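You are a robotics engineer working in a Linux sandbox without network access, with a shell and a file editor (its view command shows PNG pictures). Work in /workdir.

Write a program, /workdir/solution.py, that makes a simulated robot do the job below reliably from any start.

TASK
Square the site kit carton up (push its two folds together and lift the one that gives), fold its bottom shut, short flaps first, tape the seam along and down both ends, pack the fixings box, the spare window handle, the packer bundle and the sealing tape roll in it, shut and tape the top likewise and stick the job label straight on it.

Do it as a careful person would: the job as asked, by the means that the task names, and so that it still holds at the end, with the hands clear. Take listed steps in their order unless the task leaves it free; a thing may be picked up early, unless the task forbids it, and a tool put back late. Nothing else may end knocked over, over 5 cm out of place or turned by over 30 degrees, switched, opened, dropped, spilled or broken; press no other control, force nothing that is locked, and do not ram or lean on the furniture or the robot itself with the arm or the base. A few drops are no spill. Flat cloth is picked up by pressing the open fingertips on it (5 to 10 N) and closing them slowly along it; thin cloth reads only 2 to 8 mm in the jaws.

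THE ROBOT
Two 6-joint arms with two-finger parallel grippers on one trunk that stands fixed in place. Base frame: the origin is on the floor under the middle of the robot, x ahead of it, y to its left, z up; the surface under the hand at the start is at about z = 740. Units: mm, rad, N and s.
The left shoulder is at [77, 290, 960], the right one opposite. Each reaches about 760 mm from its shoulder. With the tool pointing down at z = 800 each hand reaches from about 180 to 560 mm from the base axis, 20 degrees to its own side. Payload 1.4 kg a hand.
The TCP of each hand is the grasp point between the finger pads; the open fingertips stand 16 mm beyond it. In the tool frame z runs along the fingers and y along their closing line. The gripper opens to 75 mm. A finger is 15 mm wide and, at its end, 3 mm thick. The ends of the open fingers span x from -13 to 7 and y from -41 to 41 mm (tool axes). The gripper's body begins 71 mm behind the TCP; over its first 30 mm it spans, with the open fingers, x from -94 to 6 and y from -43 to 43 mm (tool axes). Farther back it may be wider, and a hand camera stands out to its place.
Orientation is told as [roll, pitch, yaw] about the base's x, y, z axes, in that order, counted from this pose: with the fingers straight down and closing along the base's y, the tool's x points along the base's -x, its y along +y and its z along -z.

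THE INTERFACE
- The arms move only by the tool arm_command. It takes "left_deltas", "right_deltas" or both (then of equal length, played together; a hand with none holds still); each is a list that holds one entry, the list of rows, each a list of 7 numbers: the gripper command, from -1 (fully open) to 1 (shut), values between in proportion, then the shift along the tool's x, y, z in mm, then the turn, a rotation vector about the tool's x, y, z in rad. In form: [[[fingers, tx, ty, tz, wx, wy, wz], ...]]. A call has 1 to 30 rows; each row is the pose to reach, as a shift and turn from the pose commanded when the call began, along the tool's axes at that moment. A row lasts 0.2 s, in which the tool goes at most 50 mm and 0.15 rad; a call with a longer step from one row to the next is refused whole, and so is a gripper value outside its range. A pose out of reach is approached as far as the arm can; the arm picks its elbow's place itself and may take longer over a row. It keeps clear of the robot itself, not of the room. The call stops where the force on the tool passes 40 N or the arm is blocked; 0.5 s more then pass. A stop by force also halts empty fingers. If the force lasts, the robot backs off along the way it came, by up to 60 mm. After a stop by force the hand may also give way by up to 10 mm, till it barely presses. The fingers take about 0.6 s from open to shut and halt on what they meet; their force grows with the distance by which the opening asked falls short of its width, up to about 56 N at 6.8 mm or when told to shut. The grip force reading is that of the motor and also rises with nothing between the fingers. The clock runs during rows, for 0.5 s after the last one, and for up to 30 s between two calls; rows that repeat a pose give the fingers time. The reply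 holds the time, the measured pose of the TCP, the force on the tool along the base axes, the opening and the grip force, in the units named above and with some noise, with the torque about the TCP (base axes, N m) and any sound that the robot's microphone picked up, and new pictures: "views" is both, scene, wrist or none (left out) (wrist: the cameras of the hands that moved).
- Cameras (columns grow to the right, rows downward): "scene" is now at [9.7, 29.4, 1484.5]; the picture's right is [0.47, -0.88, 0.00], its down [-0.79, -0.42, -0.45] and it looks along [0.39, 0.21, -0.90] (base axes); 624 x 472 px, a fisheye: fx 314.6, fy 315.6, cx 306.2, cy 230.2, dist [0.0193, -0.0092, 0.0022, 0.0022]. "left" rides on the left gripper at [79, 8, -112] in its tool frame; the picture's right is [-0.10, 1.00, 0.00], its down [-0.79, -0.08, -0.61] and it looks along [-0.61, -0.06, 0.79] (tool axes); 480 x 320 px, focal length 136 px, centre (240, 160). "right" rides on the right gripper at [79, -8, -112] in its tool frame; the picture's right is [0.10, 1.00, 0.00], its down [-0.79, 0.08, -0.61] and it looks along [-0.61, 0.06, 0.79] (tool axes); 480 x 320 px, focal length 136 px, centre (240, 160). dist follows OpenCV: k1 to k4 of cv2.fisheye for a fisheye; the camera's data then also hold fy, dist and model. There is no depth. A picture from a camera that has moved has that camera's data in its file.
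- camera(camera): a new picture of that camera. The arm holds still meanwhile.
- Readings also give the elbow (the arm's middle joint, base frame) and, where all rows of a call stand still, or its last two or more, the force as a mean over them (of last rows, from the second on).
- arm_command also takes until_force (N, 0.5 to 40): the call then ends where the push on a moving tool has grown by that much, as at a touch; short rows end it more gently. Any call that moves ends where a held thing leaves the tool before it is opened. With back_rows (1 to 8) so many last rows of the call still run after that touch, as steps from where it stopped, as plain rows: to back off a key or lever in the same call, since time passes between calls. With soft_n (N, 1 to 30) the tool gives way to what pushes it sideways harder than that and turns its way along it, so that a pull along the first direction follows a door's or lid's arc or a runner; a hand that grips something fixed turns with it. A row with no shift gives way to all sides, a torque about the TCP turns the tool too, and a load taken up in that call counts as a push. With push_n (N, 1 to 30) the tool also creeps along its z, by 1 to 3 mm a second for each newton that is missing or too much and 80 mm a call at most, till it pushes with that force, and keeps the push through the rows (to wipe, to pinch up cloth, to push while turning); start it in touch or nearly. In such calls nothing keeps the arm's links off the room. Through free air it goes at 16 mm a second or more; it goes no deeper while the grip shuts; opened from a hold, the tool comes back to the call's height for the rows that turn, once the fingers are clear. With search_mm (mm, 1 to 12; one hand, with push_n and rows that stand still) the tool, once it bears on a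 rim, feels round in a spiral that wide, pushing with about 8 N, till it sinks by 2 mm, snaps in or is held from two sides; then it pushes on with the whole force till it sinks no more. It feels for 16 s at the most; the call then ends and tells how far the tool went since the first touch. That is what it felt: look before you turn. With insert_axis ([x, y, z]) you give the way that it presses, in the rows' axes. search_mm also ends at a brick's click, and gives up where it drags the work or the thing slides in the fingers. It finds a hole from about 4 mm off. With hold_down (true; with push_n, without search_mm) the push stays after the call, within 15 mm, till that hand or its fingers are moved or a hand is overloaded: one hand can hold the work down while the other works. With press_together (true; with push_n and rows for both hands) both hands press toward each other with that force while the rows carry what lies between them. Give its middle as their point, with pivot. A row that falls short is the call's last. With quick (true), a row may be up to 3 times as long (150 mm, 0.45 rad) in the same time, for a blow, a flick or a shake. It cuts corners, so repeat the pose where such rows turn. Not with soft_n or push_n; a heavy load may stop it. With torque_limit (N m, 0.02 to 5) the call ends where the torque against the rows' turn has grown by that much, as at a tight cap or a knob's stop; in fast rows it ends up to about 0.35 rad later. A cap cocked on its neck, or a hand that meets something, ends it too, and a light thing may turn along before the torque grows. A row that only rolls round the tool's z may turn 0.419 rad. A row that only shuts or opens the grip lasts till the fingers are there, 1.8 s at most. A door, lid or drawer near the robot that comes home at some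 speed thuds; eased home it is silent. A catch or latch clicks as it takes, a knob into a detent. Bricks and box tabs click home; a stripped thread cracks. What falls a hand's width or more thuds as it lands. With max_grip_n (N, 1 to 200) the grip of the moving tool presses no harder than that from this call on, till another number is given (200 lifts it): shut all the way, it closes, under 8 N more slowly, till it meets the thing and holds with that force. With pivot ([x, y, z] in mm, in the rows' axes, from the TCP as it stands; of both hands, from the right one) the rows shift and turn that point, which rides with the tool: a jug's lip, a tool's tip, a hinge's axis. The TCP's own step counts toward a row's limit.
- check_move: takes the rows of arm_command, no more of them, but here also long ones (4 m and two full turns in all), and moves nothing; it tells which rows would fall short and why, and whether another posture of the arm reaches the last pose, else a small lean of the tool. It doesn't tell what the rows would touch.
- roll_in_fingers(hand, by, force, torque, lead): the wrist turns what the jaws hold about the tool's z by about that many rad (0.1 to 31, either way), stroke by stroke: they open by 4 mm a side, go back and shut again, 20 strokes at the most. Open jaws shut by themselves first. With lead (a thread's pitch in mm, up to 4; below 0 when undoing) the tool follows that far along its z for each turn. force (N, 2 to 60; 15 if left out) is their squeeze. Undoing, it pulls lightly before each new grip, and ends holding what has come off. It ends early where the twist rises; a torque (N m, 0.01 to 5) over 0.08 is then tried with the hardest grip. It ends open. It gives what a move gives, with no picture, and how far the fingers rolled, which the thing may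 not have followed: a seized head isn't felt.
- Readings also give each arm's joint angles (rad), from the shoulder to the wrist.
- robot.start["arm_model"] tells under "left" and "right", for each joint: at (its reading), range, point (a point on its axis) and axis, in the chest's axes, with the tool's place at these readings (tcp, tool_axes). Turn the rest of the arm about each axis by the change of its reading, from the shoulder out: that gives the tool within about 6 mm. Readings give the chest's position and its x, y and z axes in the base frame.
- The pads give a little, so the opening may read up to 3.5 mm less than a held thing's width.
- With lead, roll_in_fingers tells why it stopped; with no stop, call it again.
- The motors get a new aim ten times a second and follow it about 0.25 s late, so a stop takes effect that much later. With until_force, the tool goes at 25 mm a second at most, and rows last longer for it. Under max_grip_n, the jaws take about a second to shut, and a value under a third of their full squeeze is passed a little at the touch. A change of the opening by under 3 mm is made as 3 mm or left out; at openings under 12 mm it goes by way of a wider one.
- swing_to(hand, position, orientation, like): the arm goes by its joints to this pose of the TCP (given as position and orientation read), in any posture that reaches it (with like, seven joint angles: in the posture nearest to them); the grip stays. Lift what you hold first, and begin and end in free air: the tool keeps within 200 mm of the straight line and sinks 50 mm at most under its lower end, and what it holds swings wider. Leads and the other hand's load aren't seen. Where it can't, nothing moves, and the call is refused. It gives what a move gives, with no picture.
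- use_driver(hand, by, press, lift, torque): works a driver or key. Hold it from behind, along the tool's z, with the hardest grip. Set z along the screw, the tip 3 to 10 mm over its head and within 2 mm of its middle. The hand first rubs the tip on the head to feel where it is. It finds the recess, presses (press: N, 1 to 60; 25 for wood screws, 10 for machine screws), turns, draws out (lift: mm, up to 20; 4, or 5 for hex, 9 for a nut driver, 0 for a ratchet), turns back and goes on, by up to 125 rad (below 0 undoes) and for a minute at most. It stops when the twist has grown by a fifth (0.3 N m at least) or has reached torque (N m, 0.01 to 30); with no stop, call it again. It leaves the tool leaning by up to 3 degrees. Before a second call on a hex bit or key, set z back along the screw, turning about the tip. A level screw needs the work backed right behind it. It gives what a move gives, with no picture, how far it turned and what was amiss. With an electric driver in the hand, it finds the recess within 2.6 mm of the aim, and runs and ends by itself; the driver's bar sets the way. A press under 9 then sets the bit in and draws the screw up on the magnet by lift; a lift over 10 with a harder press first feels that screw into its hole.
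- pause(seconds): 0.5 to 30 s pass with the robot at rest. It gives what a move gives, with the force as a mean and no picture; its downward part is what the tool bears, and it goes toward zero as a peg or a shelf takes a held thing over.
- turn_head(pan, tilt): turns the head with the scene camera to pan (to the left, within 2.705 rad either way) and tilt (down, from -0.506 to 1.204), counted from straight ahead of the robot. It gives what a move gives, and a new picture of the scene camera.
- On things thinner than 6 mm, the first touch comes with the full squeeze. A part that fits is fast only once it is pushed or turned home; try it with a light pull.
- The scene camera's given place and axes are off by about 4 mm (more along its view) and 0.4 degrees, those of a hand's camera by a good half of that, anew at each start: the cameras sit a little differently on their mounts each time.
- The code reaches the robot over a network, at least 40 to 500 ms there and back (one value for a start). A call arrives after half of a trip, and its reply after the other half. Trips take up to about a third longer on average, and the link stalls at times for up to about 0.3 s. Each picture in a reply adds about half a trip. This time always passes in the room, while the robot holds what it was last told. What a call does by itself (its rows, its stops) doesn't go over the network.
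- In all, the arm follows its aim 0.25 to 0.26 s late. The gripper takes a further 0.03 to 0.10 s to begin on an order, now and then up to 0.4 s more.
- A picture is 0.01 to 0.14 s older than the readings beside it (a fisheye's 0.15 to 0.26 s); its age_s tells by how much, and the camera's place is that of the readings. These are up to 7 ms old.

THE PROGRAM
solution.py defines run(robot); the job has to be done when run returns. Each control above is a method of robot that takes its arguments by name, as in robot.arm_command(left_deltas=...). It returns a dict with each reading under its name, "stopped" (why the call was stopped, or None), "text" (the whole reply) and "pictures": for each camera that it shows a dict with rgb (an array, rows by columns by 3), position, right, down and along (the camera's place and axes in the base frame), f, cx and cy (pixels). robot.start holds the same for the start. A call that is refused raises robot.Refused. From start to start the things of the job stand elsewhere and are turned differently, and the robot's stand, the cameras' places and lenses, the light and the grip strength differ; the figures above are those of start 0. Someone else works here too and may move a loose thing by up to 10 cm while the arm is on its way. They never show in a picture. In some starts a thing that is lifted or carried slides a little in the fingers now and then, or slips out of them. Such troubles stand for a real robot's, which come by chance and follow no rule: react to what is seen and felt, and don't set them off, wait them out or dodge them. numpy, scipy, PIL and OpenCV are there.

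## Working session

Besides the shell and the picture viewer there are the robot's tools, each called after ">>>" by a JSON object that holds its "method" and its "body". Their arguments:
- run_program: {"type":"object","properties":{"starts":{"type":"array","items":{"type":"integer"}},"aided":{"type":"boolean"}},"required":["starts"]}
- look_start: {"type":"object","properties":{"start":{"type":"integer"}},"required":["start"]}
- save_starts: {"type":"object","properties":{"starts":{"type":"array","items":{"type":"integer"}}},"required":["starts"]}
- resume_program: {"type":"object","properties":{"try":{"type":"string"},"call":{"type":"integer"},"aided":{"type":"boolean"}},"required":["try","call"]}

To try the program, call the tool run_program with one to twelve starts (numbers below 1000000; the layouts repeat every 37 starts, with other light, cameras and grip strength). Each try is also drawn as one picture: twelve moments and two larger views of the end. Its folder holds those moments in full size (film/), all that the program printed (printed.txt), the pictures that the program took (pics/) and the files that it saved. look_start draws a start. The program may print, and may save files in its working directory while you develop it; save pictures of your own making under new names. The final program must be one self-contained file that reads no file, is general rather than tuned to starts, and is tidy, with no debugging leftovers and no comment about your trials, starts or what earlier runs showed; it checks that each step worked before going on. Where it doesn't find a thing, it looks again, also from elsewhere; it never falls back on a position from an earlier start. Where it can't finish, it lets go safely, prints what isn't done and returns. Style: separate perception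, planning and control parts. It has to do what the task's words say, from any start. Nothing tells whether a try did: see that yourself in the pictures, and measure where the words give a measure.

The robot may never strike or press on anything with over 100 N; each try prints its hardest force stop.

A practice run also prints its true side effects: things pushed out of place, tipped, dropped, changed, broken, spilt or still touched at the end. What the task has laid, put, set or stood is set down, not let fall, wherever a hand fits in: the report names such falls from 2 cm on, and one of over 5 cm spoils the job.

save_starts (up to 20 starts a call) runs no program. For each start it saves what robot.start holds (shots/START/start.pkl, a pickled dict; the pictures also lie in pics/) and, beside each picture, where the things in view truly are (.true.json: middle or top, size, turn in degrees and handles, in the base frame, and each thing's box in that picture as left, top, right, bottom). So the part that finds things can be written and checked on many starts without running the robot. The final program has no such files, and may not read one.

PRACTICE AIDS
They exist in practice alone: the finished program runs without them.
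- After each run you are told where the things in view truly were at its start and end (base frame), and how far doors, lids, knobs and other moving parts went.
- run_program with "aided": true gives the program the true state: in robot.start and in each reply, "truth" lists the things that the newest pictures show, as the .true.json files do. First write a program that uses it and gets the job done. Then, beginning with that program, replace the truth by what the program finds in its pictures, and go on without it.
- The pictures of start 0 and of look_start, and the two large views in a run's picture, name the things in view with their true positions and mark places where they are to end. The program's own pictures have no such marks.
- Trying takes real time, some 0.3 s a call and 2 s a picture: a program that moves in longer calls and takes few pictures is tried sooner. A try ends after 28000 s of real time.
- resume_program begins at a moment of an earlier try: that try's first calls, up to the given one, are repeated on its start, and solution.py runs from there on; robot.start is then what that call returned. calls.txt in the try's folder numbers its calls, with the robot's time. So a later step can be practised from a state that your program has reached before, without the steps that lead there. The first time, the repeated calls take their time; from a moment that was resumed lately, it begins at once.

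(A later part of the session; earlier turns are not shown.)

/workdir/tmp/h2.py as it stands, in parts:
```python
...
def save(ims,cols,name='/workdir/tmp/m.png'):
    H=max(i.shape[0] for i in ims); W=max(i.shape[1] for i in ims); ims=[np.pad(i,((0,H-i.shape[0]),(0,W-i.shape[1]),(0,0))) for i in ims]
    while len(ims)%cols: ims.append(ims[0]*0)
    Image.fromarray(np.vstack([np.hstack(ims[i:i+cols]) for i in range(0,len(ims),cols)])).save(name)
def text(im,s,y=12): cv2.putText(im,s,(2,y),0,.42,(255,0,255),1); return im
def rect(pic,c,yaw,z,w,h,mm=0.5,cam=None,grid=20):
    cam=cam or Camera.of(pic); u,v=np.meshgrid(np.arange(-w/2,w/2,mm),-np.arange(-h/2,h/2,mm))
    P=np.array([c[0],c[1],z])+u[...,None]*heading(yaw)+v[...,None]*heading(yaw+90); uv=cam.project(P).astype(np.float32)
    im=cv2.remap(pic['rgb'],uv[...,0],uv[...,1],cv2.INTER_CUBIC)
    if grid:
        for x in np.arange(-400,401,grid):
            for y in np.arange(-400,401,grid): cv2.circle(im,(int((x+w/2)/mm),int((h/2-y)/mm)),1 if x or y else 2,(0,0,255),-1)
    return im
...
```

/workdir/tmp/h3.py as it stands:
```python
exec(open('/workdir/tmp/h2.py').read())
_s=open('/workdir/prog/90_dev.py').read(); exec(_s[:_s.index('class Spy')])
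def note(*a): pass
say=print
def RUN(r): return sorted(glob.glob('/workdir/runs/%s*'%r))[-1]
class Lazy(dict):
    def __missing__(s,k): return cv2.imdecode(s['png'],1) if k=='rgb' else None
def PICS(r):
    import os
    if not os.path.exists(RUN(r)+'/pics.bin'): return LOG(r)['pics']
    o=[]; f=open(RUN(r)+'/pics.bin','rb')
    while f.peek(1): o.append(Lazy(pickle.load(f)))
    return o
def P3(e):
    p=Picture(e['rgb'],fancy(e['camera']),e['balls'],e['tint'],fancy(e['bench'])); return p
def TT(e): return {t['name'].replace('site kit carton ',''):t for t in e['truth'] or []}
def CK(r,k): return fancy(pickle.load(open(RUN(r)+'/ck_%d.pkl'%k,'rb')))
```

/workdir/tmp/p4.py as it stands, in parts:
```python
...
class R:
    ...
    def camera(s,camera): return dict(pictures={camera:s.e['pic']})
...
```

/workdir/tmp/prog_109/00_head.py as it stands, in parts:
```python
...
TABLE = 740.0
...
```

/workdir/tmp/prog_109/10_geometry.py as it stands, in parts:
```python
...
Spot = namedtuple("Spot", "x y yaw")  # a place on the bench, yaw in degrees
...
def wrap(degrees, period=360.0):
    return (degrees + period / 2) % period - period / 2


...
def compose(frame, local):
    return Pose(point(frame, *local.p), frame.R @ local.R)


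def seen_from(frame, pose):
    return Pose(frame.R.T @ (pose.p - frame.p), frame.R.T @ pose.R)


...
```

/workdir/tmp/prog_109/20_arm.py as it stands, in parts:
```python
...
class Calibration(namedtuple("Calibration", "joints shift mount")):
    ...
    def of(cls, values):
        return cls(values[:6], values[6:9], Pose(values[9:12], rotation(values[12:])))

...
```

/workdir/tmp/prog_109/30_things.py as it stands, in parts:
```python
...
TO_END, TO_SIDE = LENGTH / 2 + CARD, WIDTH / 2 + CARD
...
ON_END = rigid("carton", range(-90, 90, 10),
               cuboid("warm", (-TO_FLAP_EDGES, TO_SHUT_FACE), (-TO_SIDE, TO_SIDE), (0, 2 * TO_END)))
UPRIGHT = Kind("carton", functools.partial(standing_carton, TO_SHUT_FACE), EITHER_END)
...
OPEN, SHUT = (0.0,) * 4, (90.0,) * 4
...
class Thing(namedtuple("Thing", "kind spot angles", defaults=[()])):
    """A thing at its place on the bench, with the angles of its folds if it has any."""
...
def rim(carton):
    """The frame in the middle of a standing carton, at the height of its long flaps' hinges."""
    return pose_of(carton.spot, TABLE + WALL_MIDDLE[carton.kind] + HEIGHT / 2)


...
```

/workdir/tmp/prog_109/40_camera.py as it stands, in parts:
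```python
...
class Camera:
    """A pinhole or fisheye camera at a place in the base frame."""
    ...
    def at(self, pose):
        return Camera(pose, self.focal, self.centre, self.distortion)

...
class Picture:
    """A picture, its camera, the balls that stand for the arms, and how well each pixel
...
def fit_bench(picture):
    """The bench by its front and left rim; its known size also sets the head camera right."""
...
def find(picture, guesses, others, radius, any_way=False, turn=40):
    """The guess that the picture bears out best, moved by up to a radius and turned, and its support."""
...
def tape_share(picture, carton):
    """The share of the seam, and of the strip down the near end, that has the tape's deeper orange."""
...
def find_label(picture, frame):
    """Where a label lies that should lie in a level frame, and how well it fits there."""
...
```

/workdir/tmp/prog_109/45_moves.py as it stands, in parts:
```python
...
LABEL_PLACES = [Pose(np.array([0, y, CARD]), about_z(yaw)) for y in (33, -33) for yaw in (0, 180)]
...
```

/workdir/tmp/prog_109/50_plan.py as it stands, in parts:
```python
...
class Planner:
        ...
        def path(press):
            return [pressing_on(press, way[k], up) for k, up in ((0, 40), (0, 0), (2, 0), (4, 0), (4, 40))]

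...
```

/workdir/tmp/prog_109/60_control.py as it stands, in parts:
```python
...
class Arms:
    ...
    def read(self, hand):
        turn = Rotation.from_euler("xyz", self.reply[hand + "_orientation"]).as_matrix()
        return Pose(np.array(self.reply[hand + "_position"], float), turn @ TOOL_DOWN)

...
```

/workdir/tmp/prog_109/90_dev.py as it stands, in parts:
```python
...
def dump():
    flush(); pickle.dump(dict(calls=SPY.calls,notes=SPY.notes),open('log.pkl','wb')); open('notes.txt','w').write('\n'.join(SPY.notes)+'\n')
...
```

View /workdir/tmp/m.png

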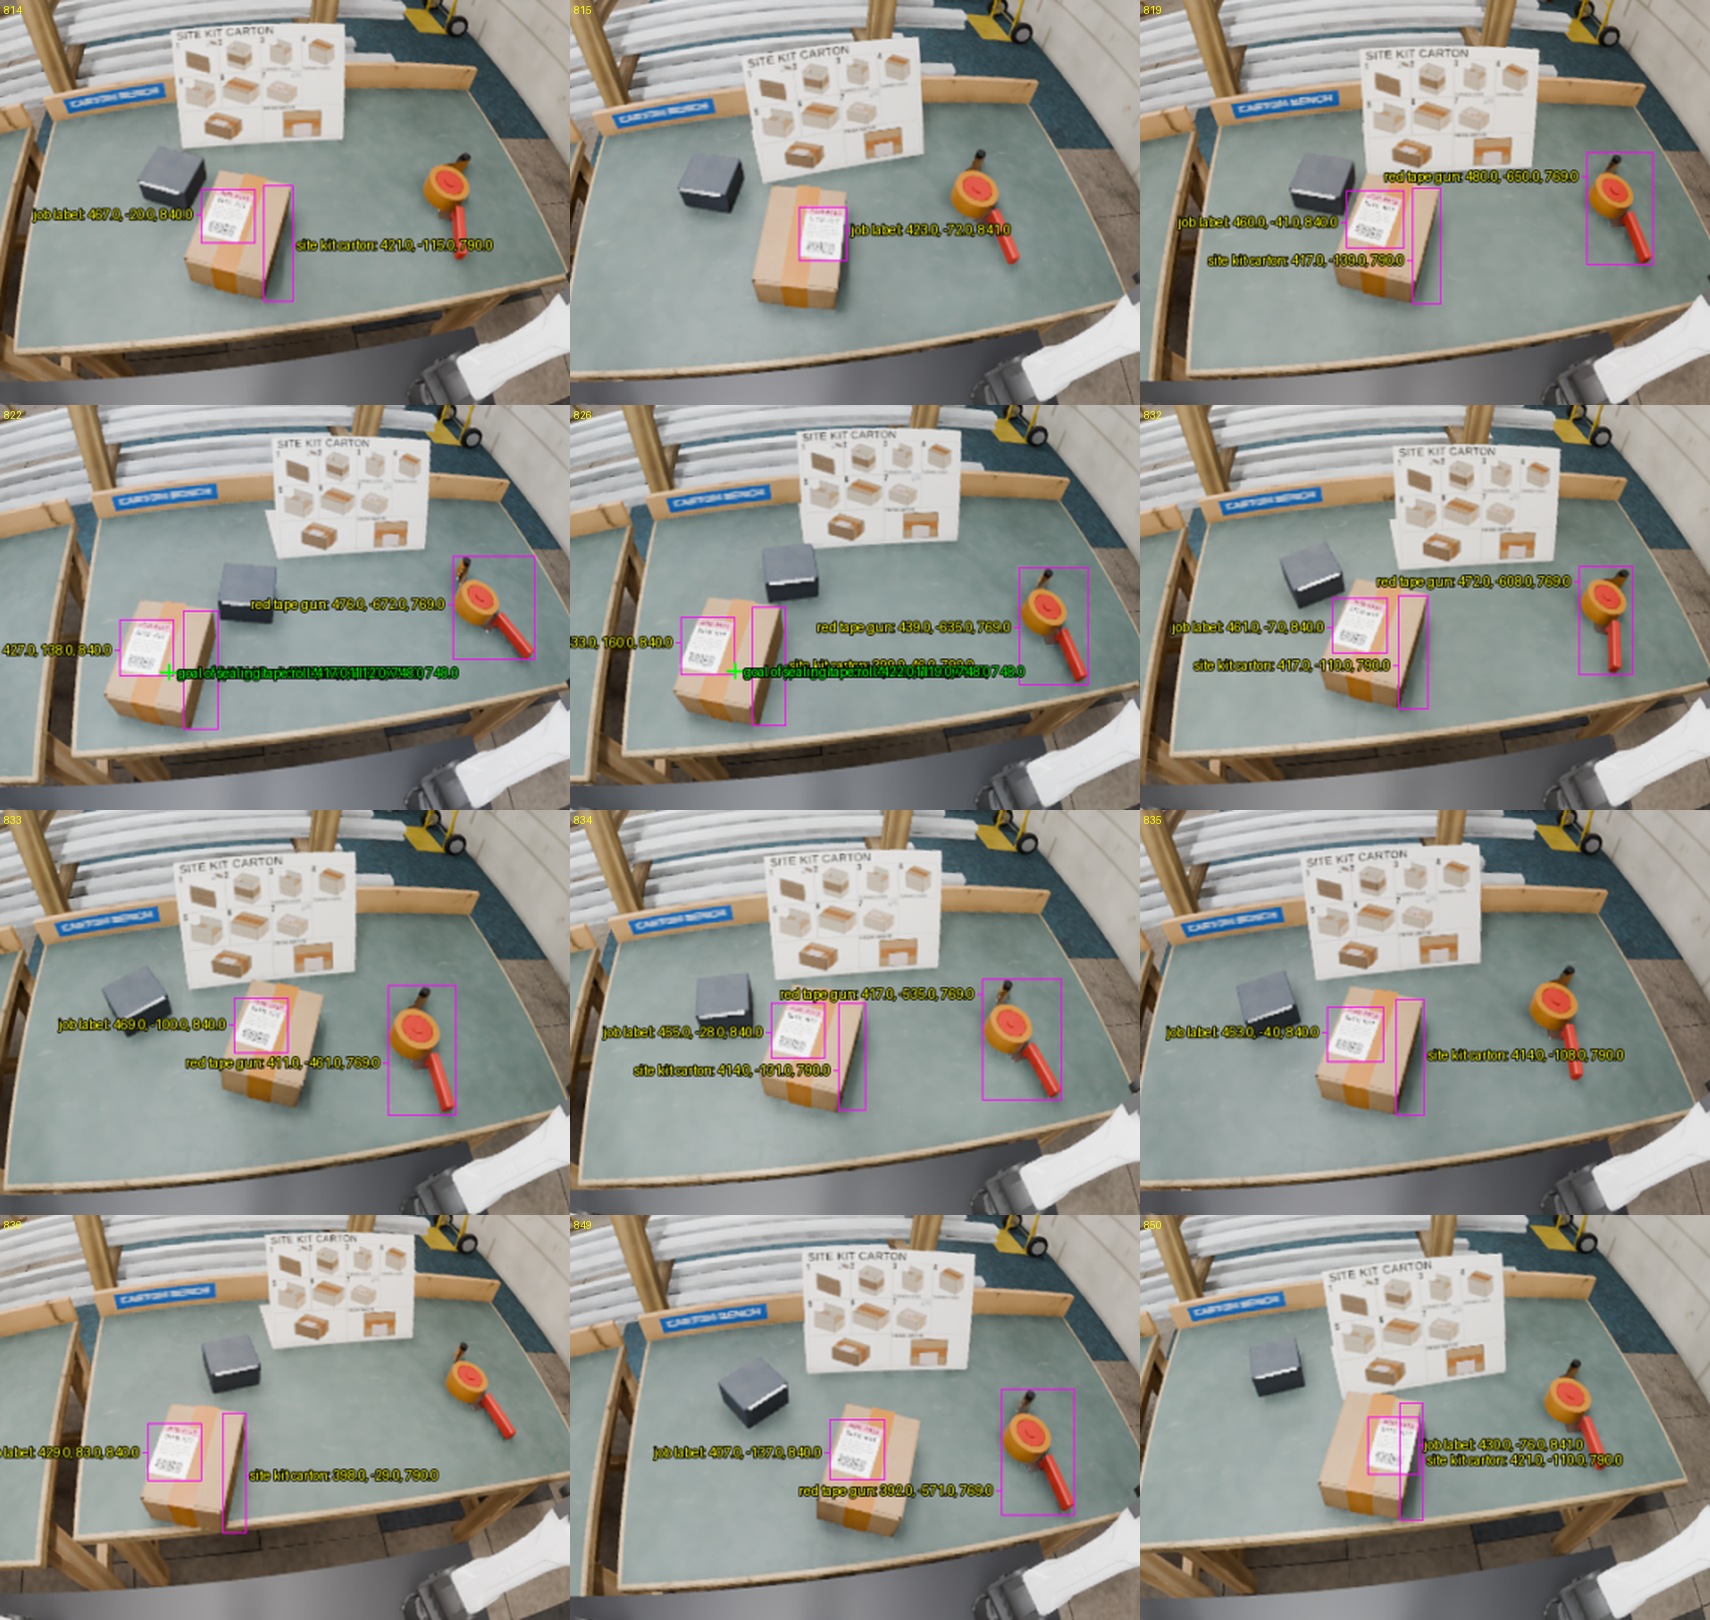

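```bash
cd /workdir && cat runs/109_start814/pics/003_scene.json | head -c 600; cat > tmp/v109.py <<'E'
exec(open('/workdir/tmp/h3.py').read())
import os
from multiprocessing import Pool
def load(f):
    j=json.load(open(f[:-4]+'.json')); j['rgb']=np.array(Image.open(f).convert('RGB')); return j
def one(d):
    fs=sorted(glob.glob(d+'/pics/*_scene.png'),key=lambda f:int(os.path.basename(f).split('_')[0]))
    def P(f,bench=None,tint=None):
        j=load(f); return Picture(j['rgb'],Camera.of(j),np.array([[0,0,-5000.,1]]),tint,bench),j
    p,j=P(fs[2]); given=p.camera.pose; bench,fit=fit_bench(p); err=seen_from(given,p.camera.pose); tint=p.tint
    def Q(f):
        p,j=P(f,bench,tint); p.camera=p.camera.at(compose(p.camera.pose,err)); return p,j
    n=len(fs); best=(0,None); full=None
    for f in fs[int(n*.3):int(n*.85)]:
        p,j=Q(f)
        c=find(p,[Thing(ON_END,Spot(420,-20,-8))],[],120,turn=16)
        if c.merit>best[0]: best=(c.merit,rect(j,c.option.spot[:2],c.option.spot.yaw,TABLE+2*TO_END,220,170,mm=1.0,cam=p.camera,grid=10))
        c=find(p,[Thing(UPRIGHT,Spot(390,0,-20),OPEN)],[],120,turn=16)
        if c.merit>0.72 and max(c.option.angles)<12:
            im=rect(j,c.option.spot[:2],c.option.spot.yaw,TABLE+25,300,220,mm=1.0,cam=p.camera,grid=0)
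            hsv=cv2.cvtColor(im,cv2.COLOR_RGB2HSV); full=(full or [])+[im]
    p,j=Q(fs[-1]); c=find(p,[Thing(UPRIGHT,Spot(430,0,-20),SHUT)],[],160,turn=16).option
    lab=max((find_label(p,compose(rim(c),pl)) for pl in LABEL_PLACES[::2]),key=lambda x:x[1].support)
    print(d[-3:],'on end %.2f'%best[0],'open pics',len(full or []),'label skew %.1f'%wrap(lab[0].spot.yaw-c.spot.yaw,180),'support %.2f'%lab[1].support,'tape',np.round(tape_share(p,c),2),flush=True)
    return best[1],full
ds=sorted(glob.glob('/workdir/runs/109_*'))
with Pool(2) as pool: R=pool.map(one,ds)
pickle.dump(R,open('/workdir/tmp/v109.pkl','wb'))
save([text(np.ascontiguousarray(r[0]),d[-3:]) for r,d in zip(R,ds)],6,'/workdir/tmp/m.png')
save([text(np.ascontiguousarray(im),d[-3:]) for r,d in zip(R,ds) for im in r[1][-3:]],6,'/workdir/tmp/m2.png')
E
time OMP_NUM_THREADS=1 timeout 500 python3 tmp/v109.py
```

```text
{"position": [20.6, -8.2, 1488.3], "right": [-0.1222, -0.9925, 0.0], "down": [-0.8611, 0.106, -0.4973], "along": [0.4936, -0.0608, -0.8676], "f": 314.6, "cx": 306.2, "cy": 230.2, "fy": 315.6, "dist": [0.0193, -0.0092, 0.0022, 0.0022], "model": "fisheye", "age_s": 0.211}819 on end 0.87 open pics 29 label skew -2.5 support 1.00 tape [0.5 1. ]
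814 on end 0.84 open pics 31 label skew -0.9 support 1.00 tape [0.5 1. ]
822 on end 0.66 open pics 19 label skew 0.9 support 1.00 tape [0.5 1. ]
815 on end 0.78 open pics 32 label skew -0.2 support 1.00 tape [0.4 1. ]
826 on end 0.84 open pics 34 label skew -0.7 support 0.91 tape [0.4 1. ]
833 on end 0.78 open pics 28 label skew -2.7 support 1.00 tape [0.5 1. ]
832 on end 0.82 open pics 32 label skew -2.2 support 0.98 tape [0.4 1. ]
834 on end 0.92 open pics 30 label skew -1.4 support 0.86 tape [0.4 1. ]
835 on end 0.92 open pics 32 label skew -1.9 support 0.74 tape [0.4 1. ]
849 on end 0.83 open pics 32 label skew -2.5 support 1.00 tape [0.4 1. ]
850 on end 0.73 open pics 30 label skew -0.7 support 1.00 tape [0.4 1. ]
836 on end 0.80 open pics 31 label skew -2.8 support 0.82 tape [0.4 1. ]
real	0m35.728s
user	1m7.054s
sys	0m0.494s
```

View /workdir/tmp/m.png

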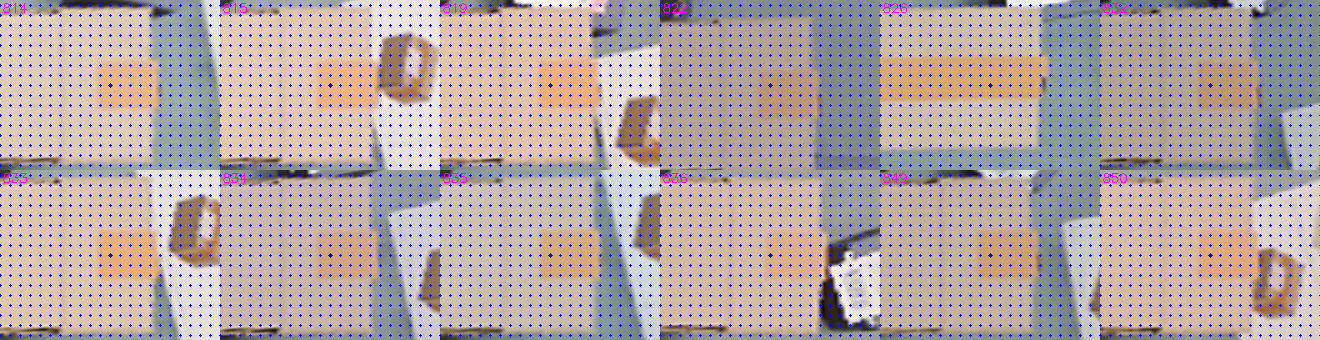

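View /workdir/tmp/m2.png

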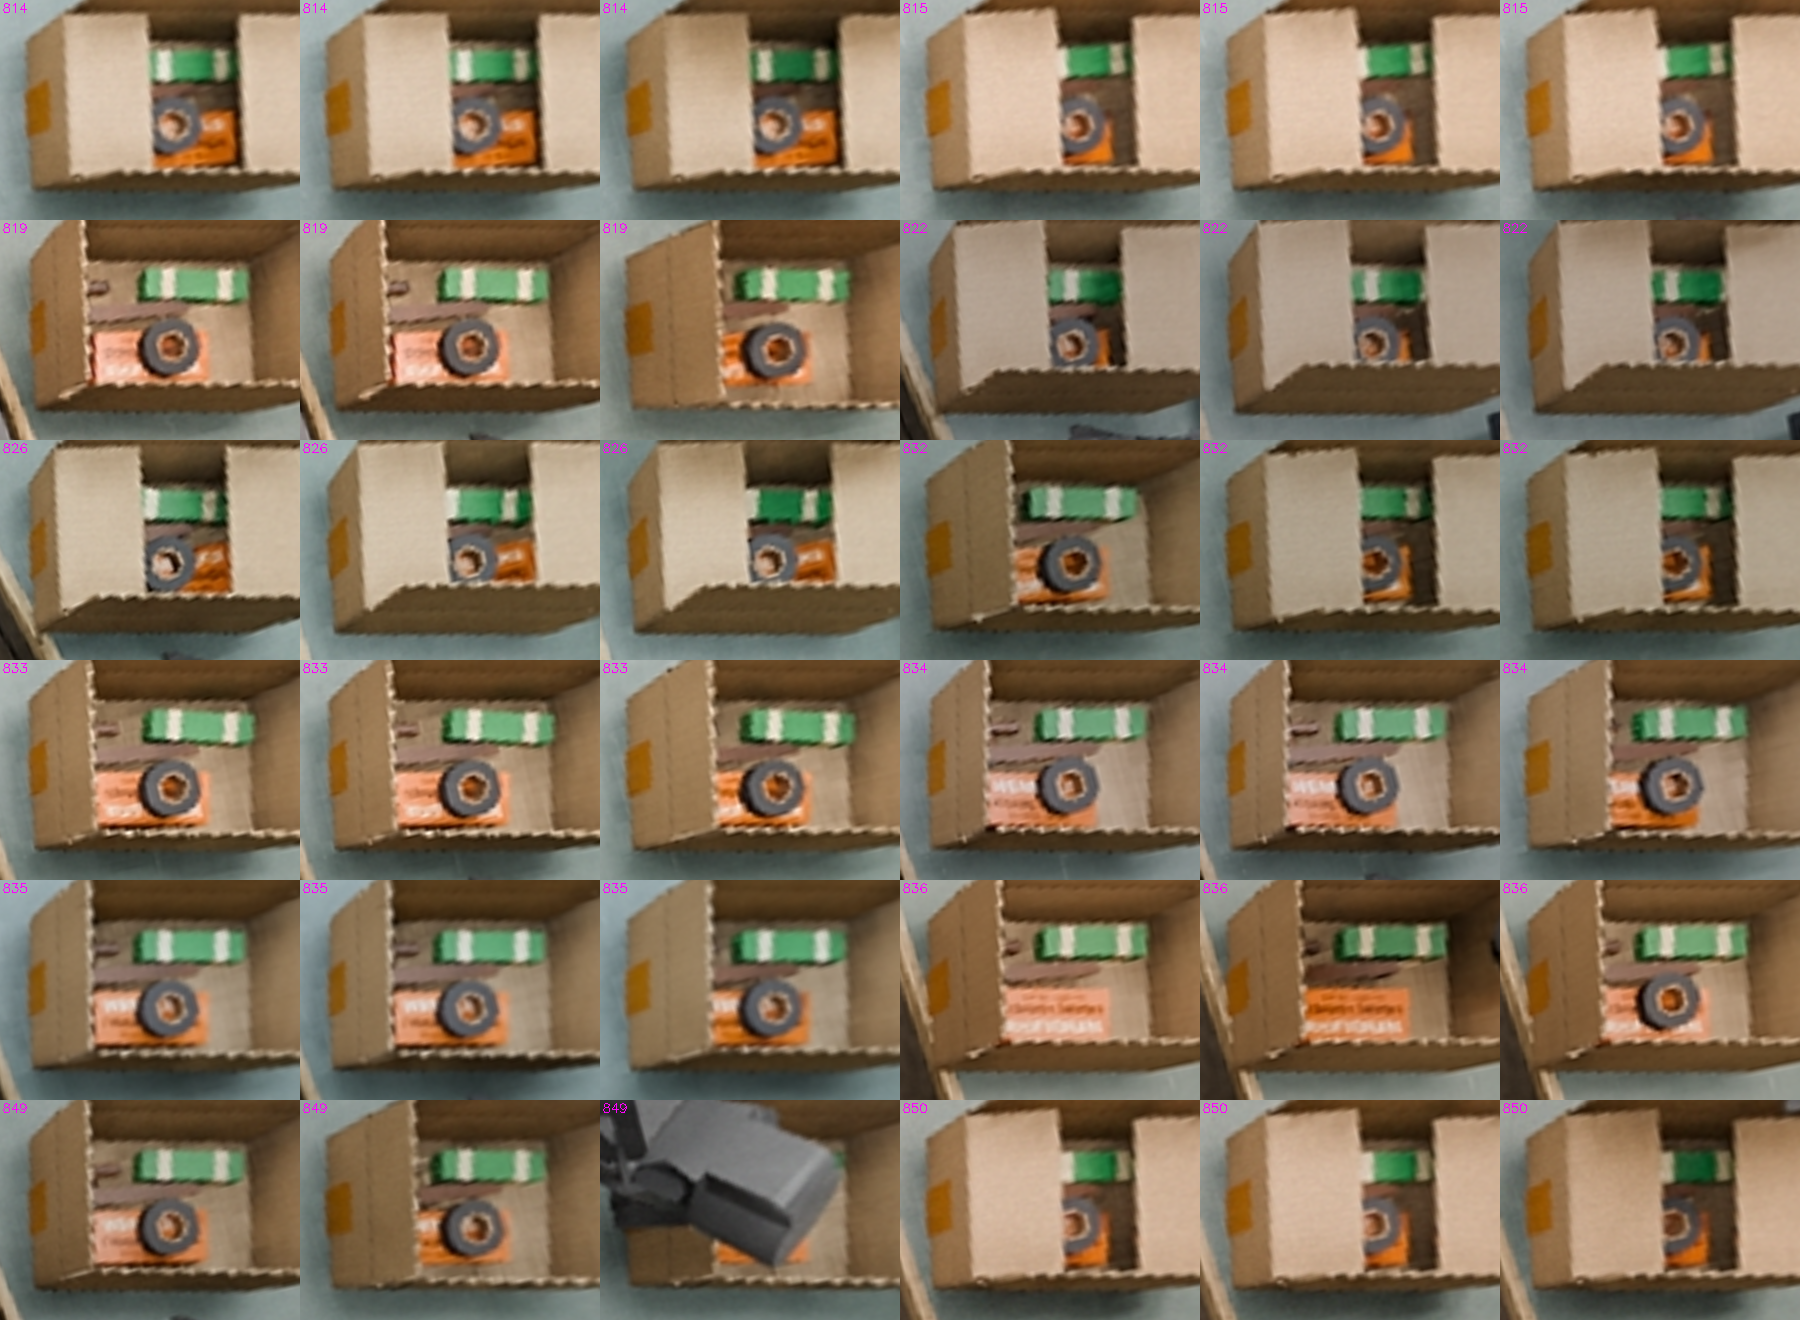

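```bash
cd /workdir && cmp solution.py tmp/final_109.py && echo identical && python3 -c "import ast;ast.parse(open('solution.py').read());print('parses')" && wc -l solution.py && grep -nE "open\(|pickle|imwrite|\.save\(|truth|np\.load" solution.py | head
```

```text
identical
parses
3320 solution.py
```

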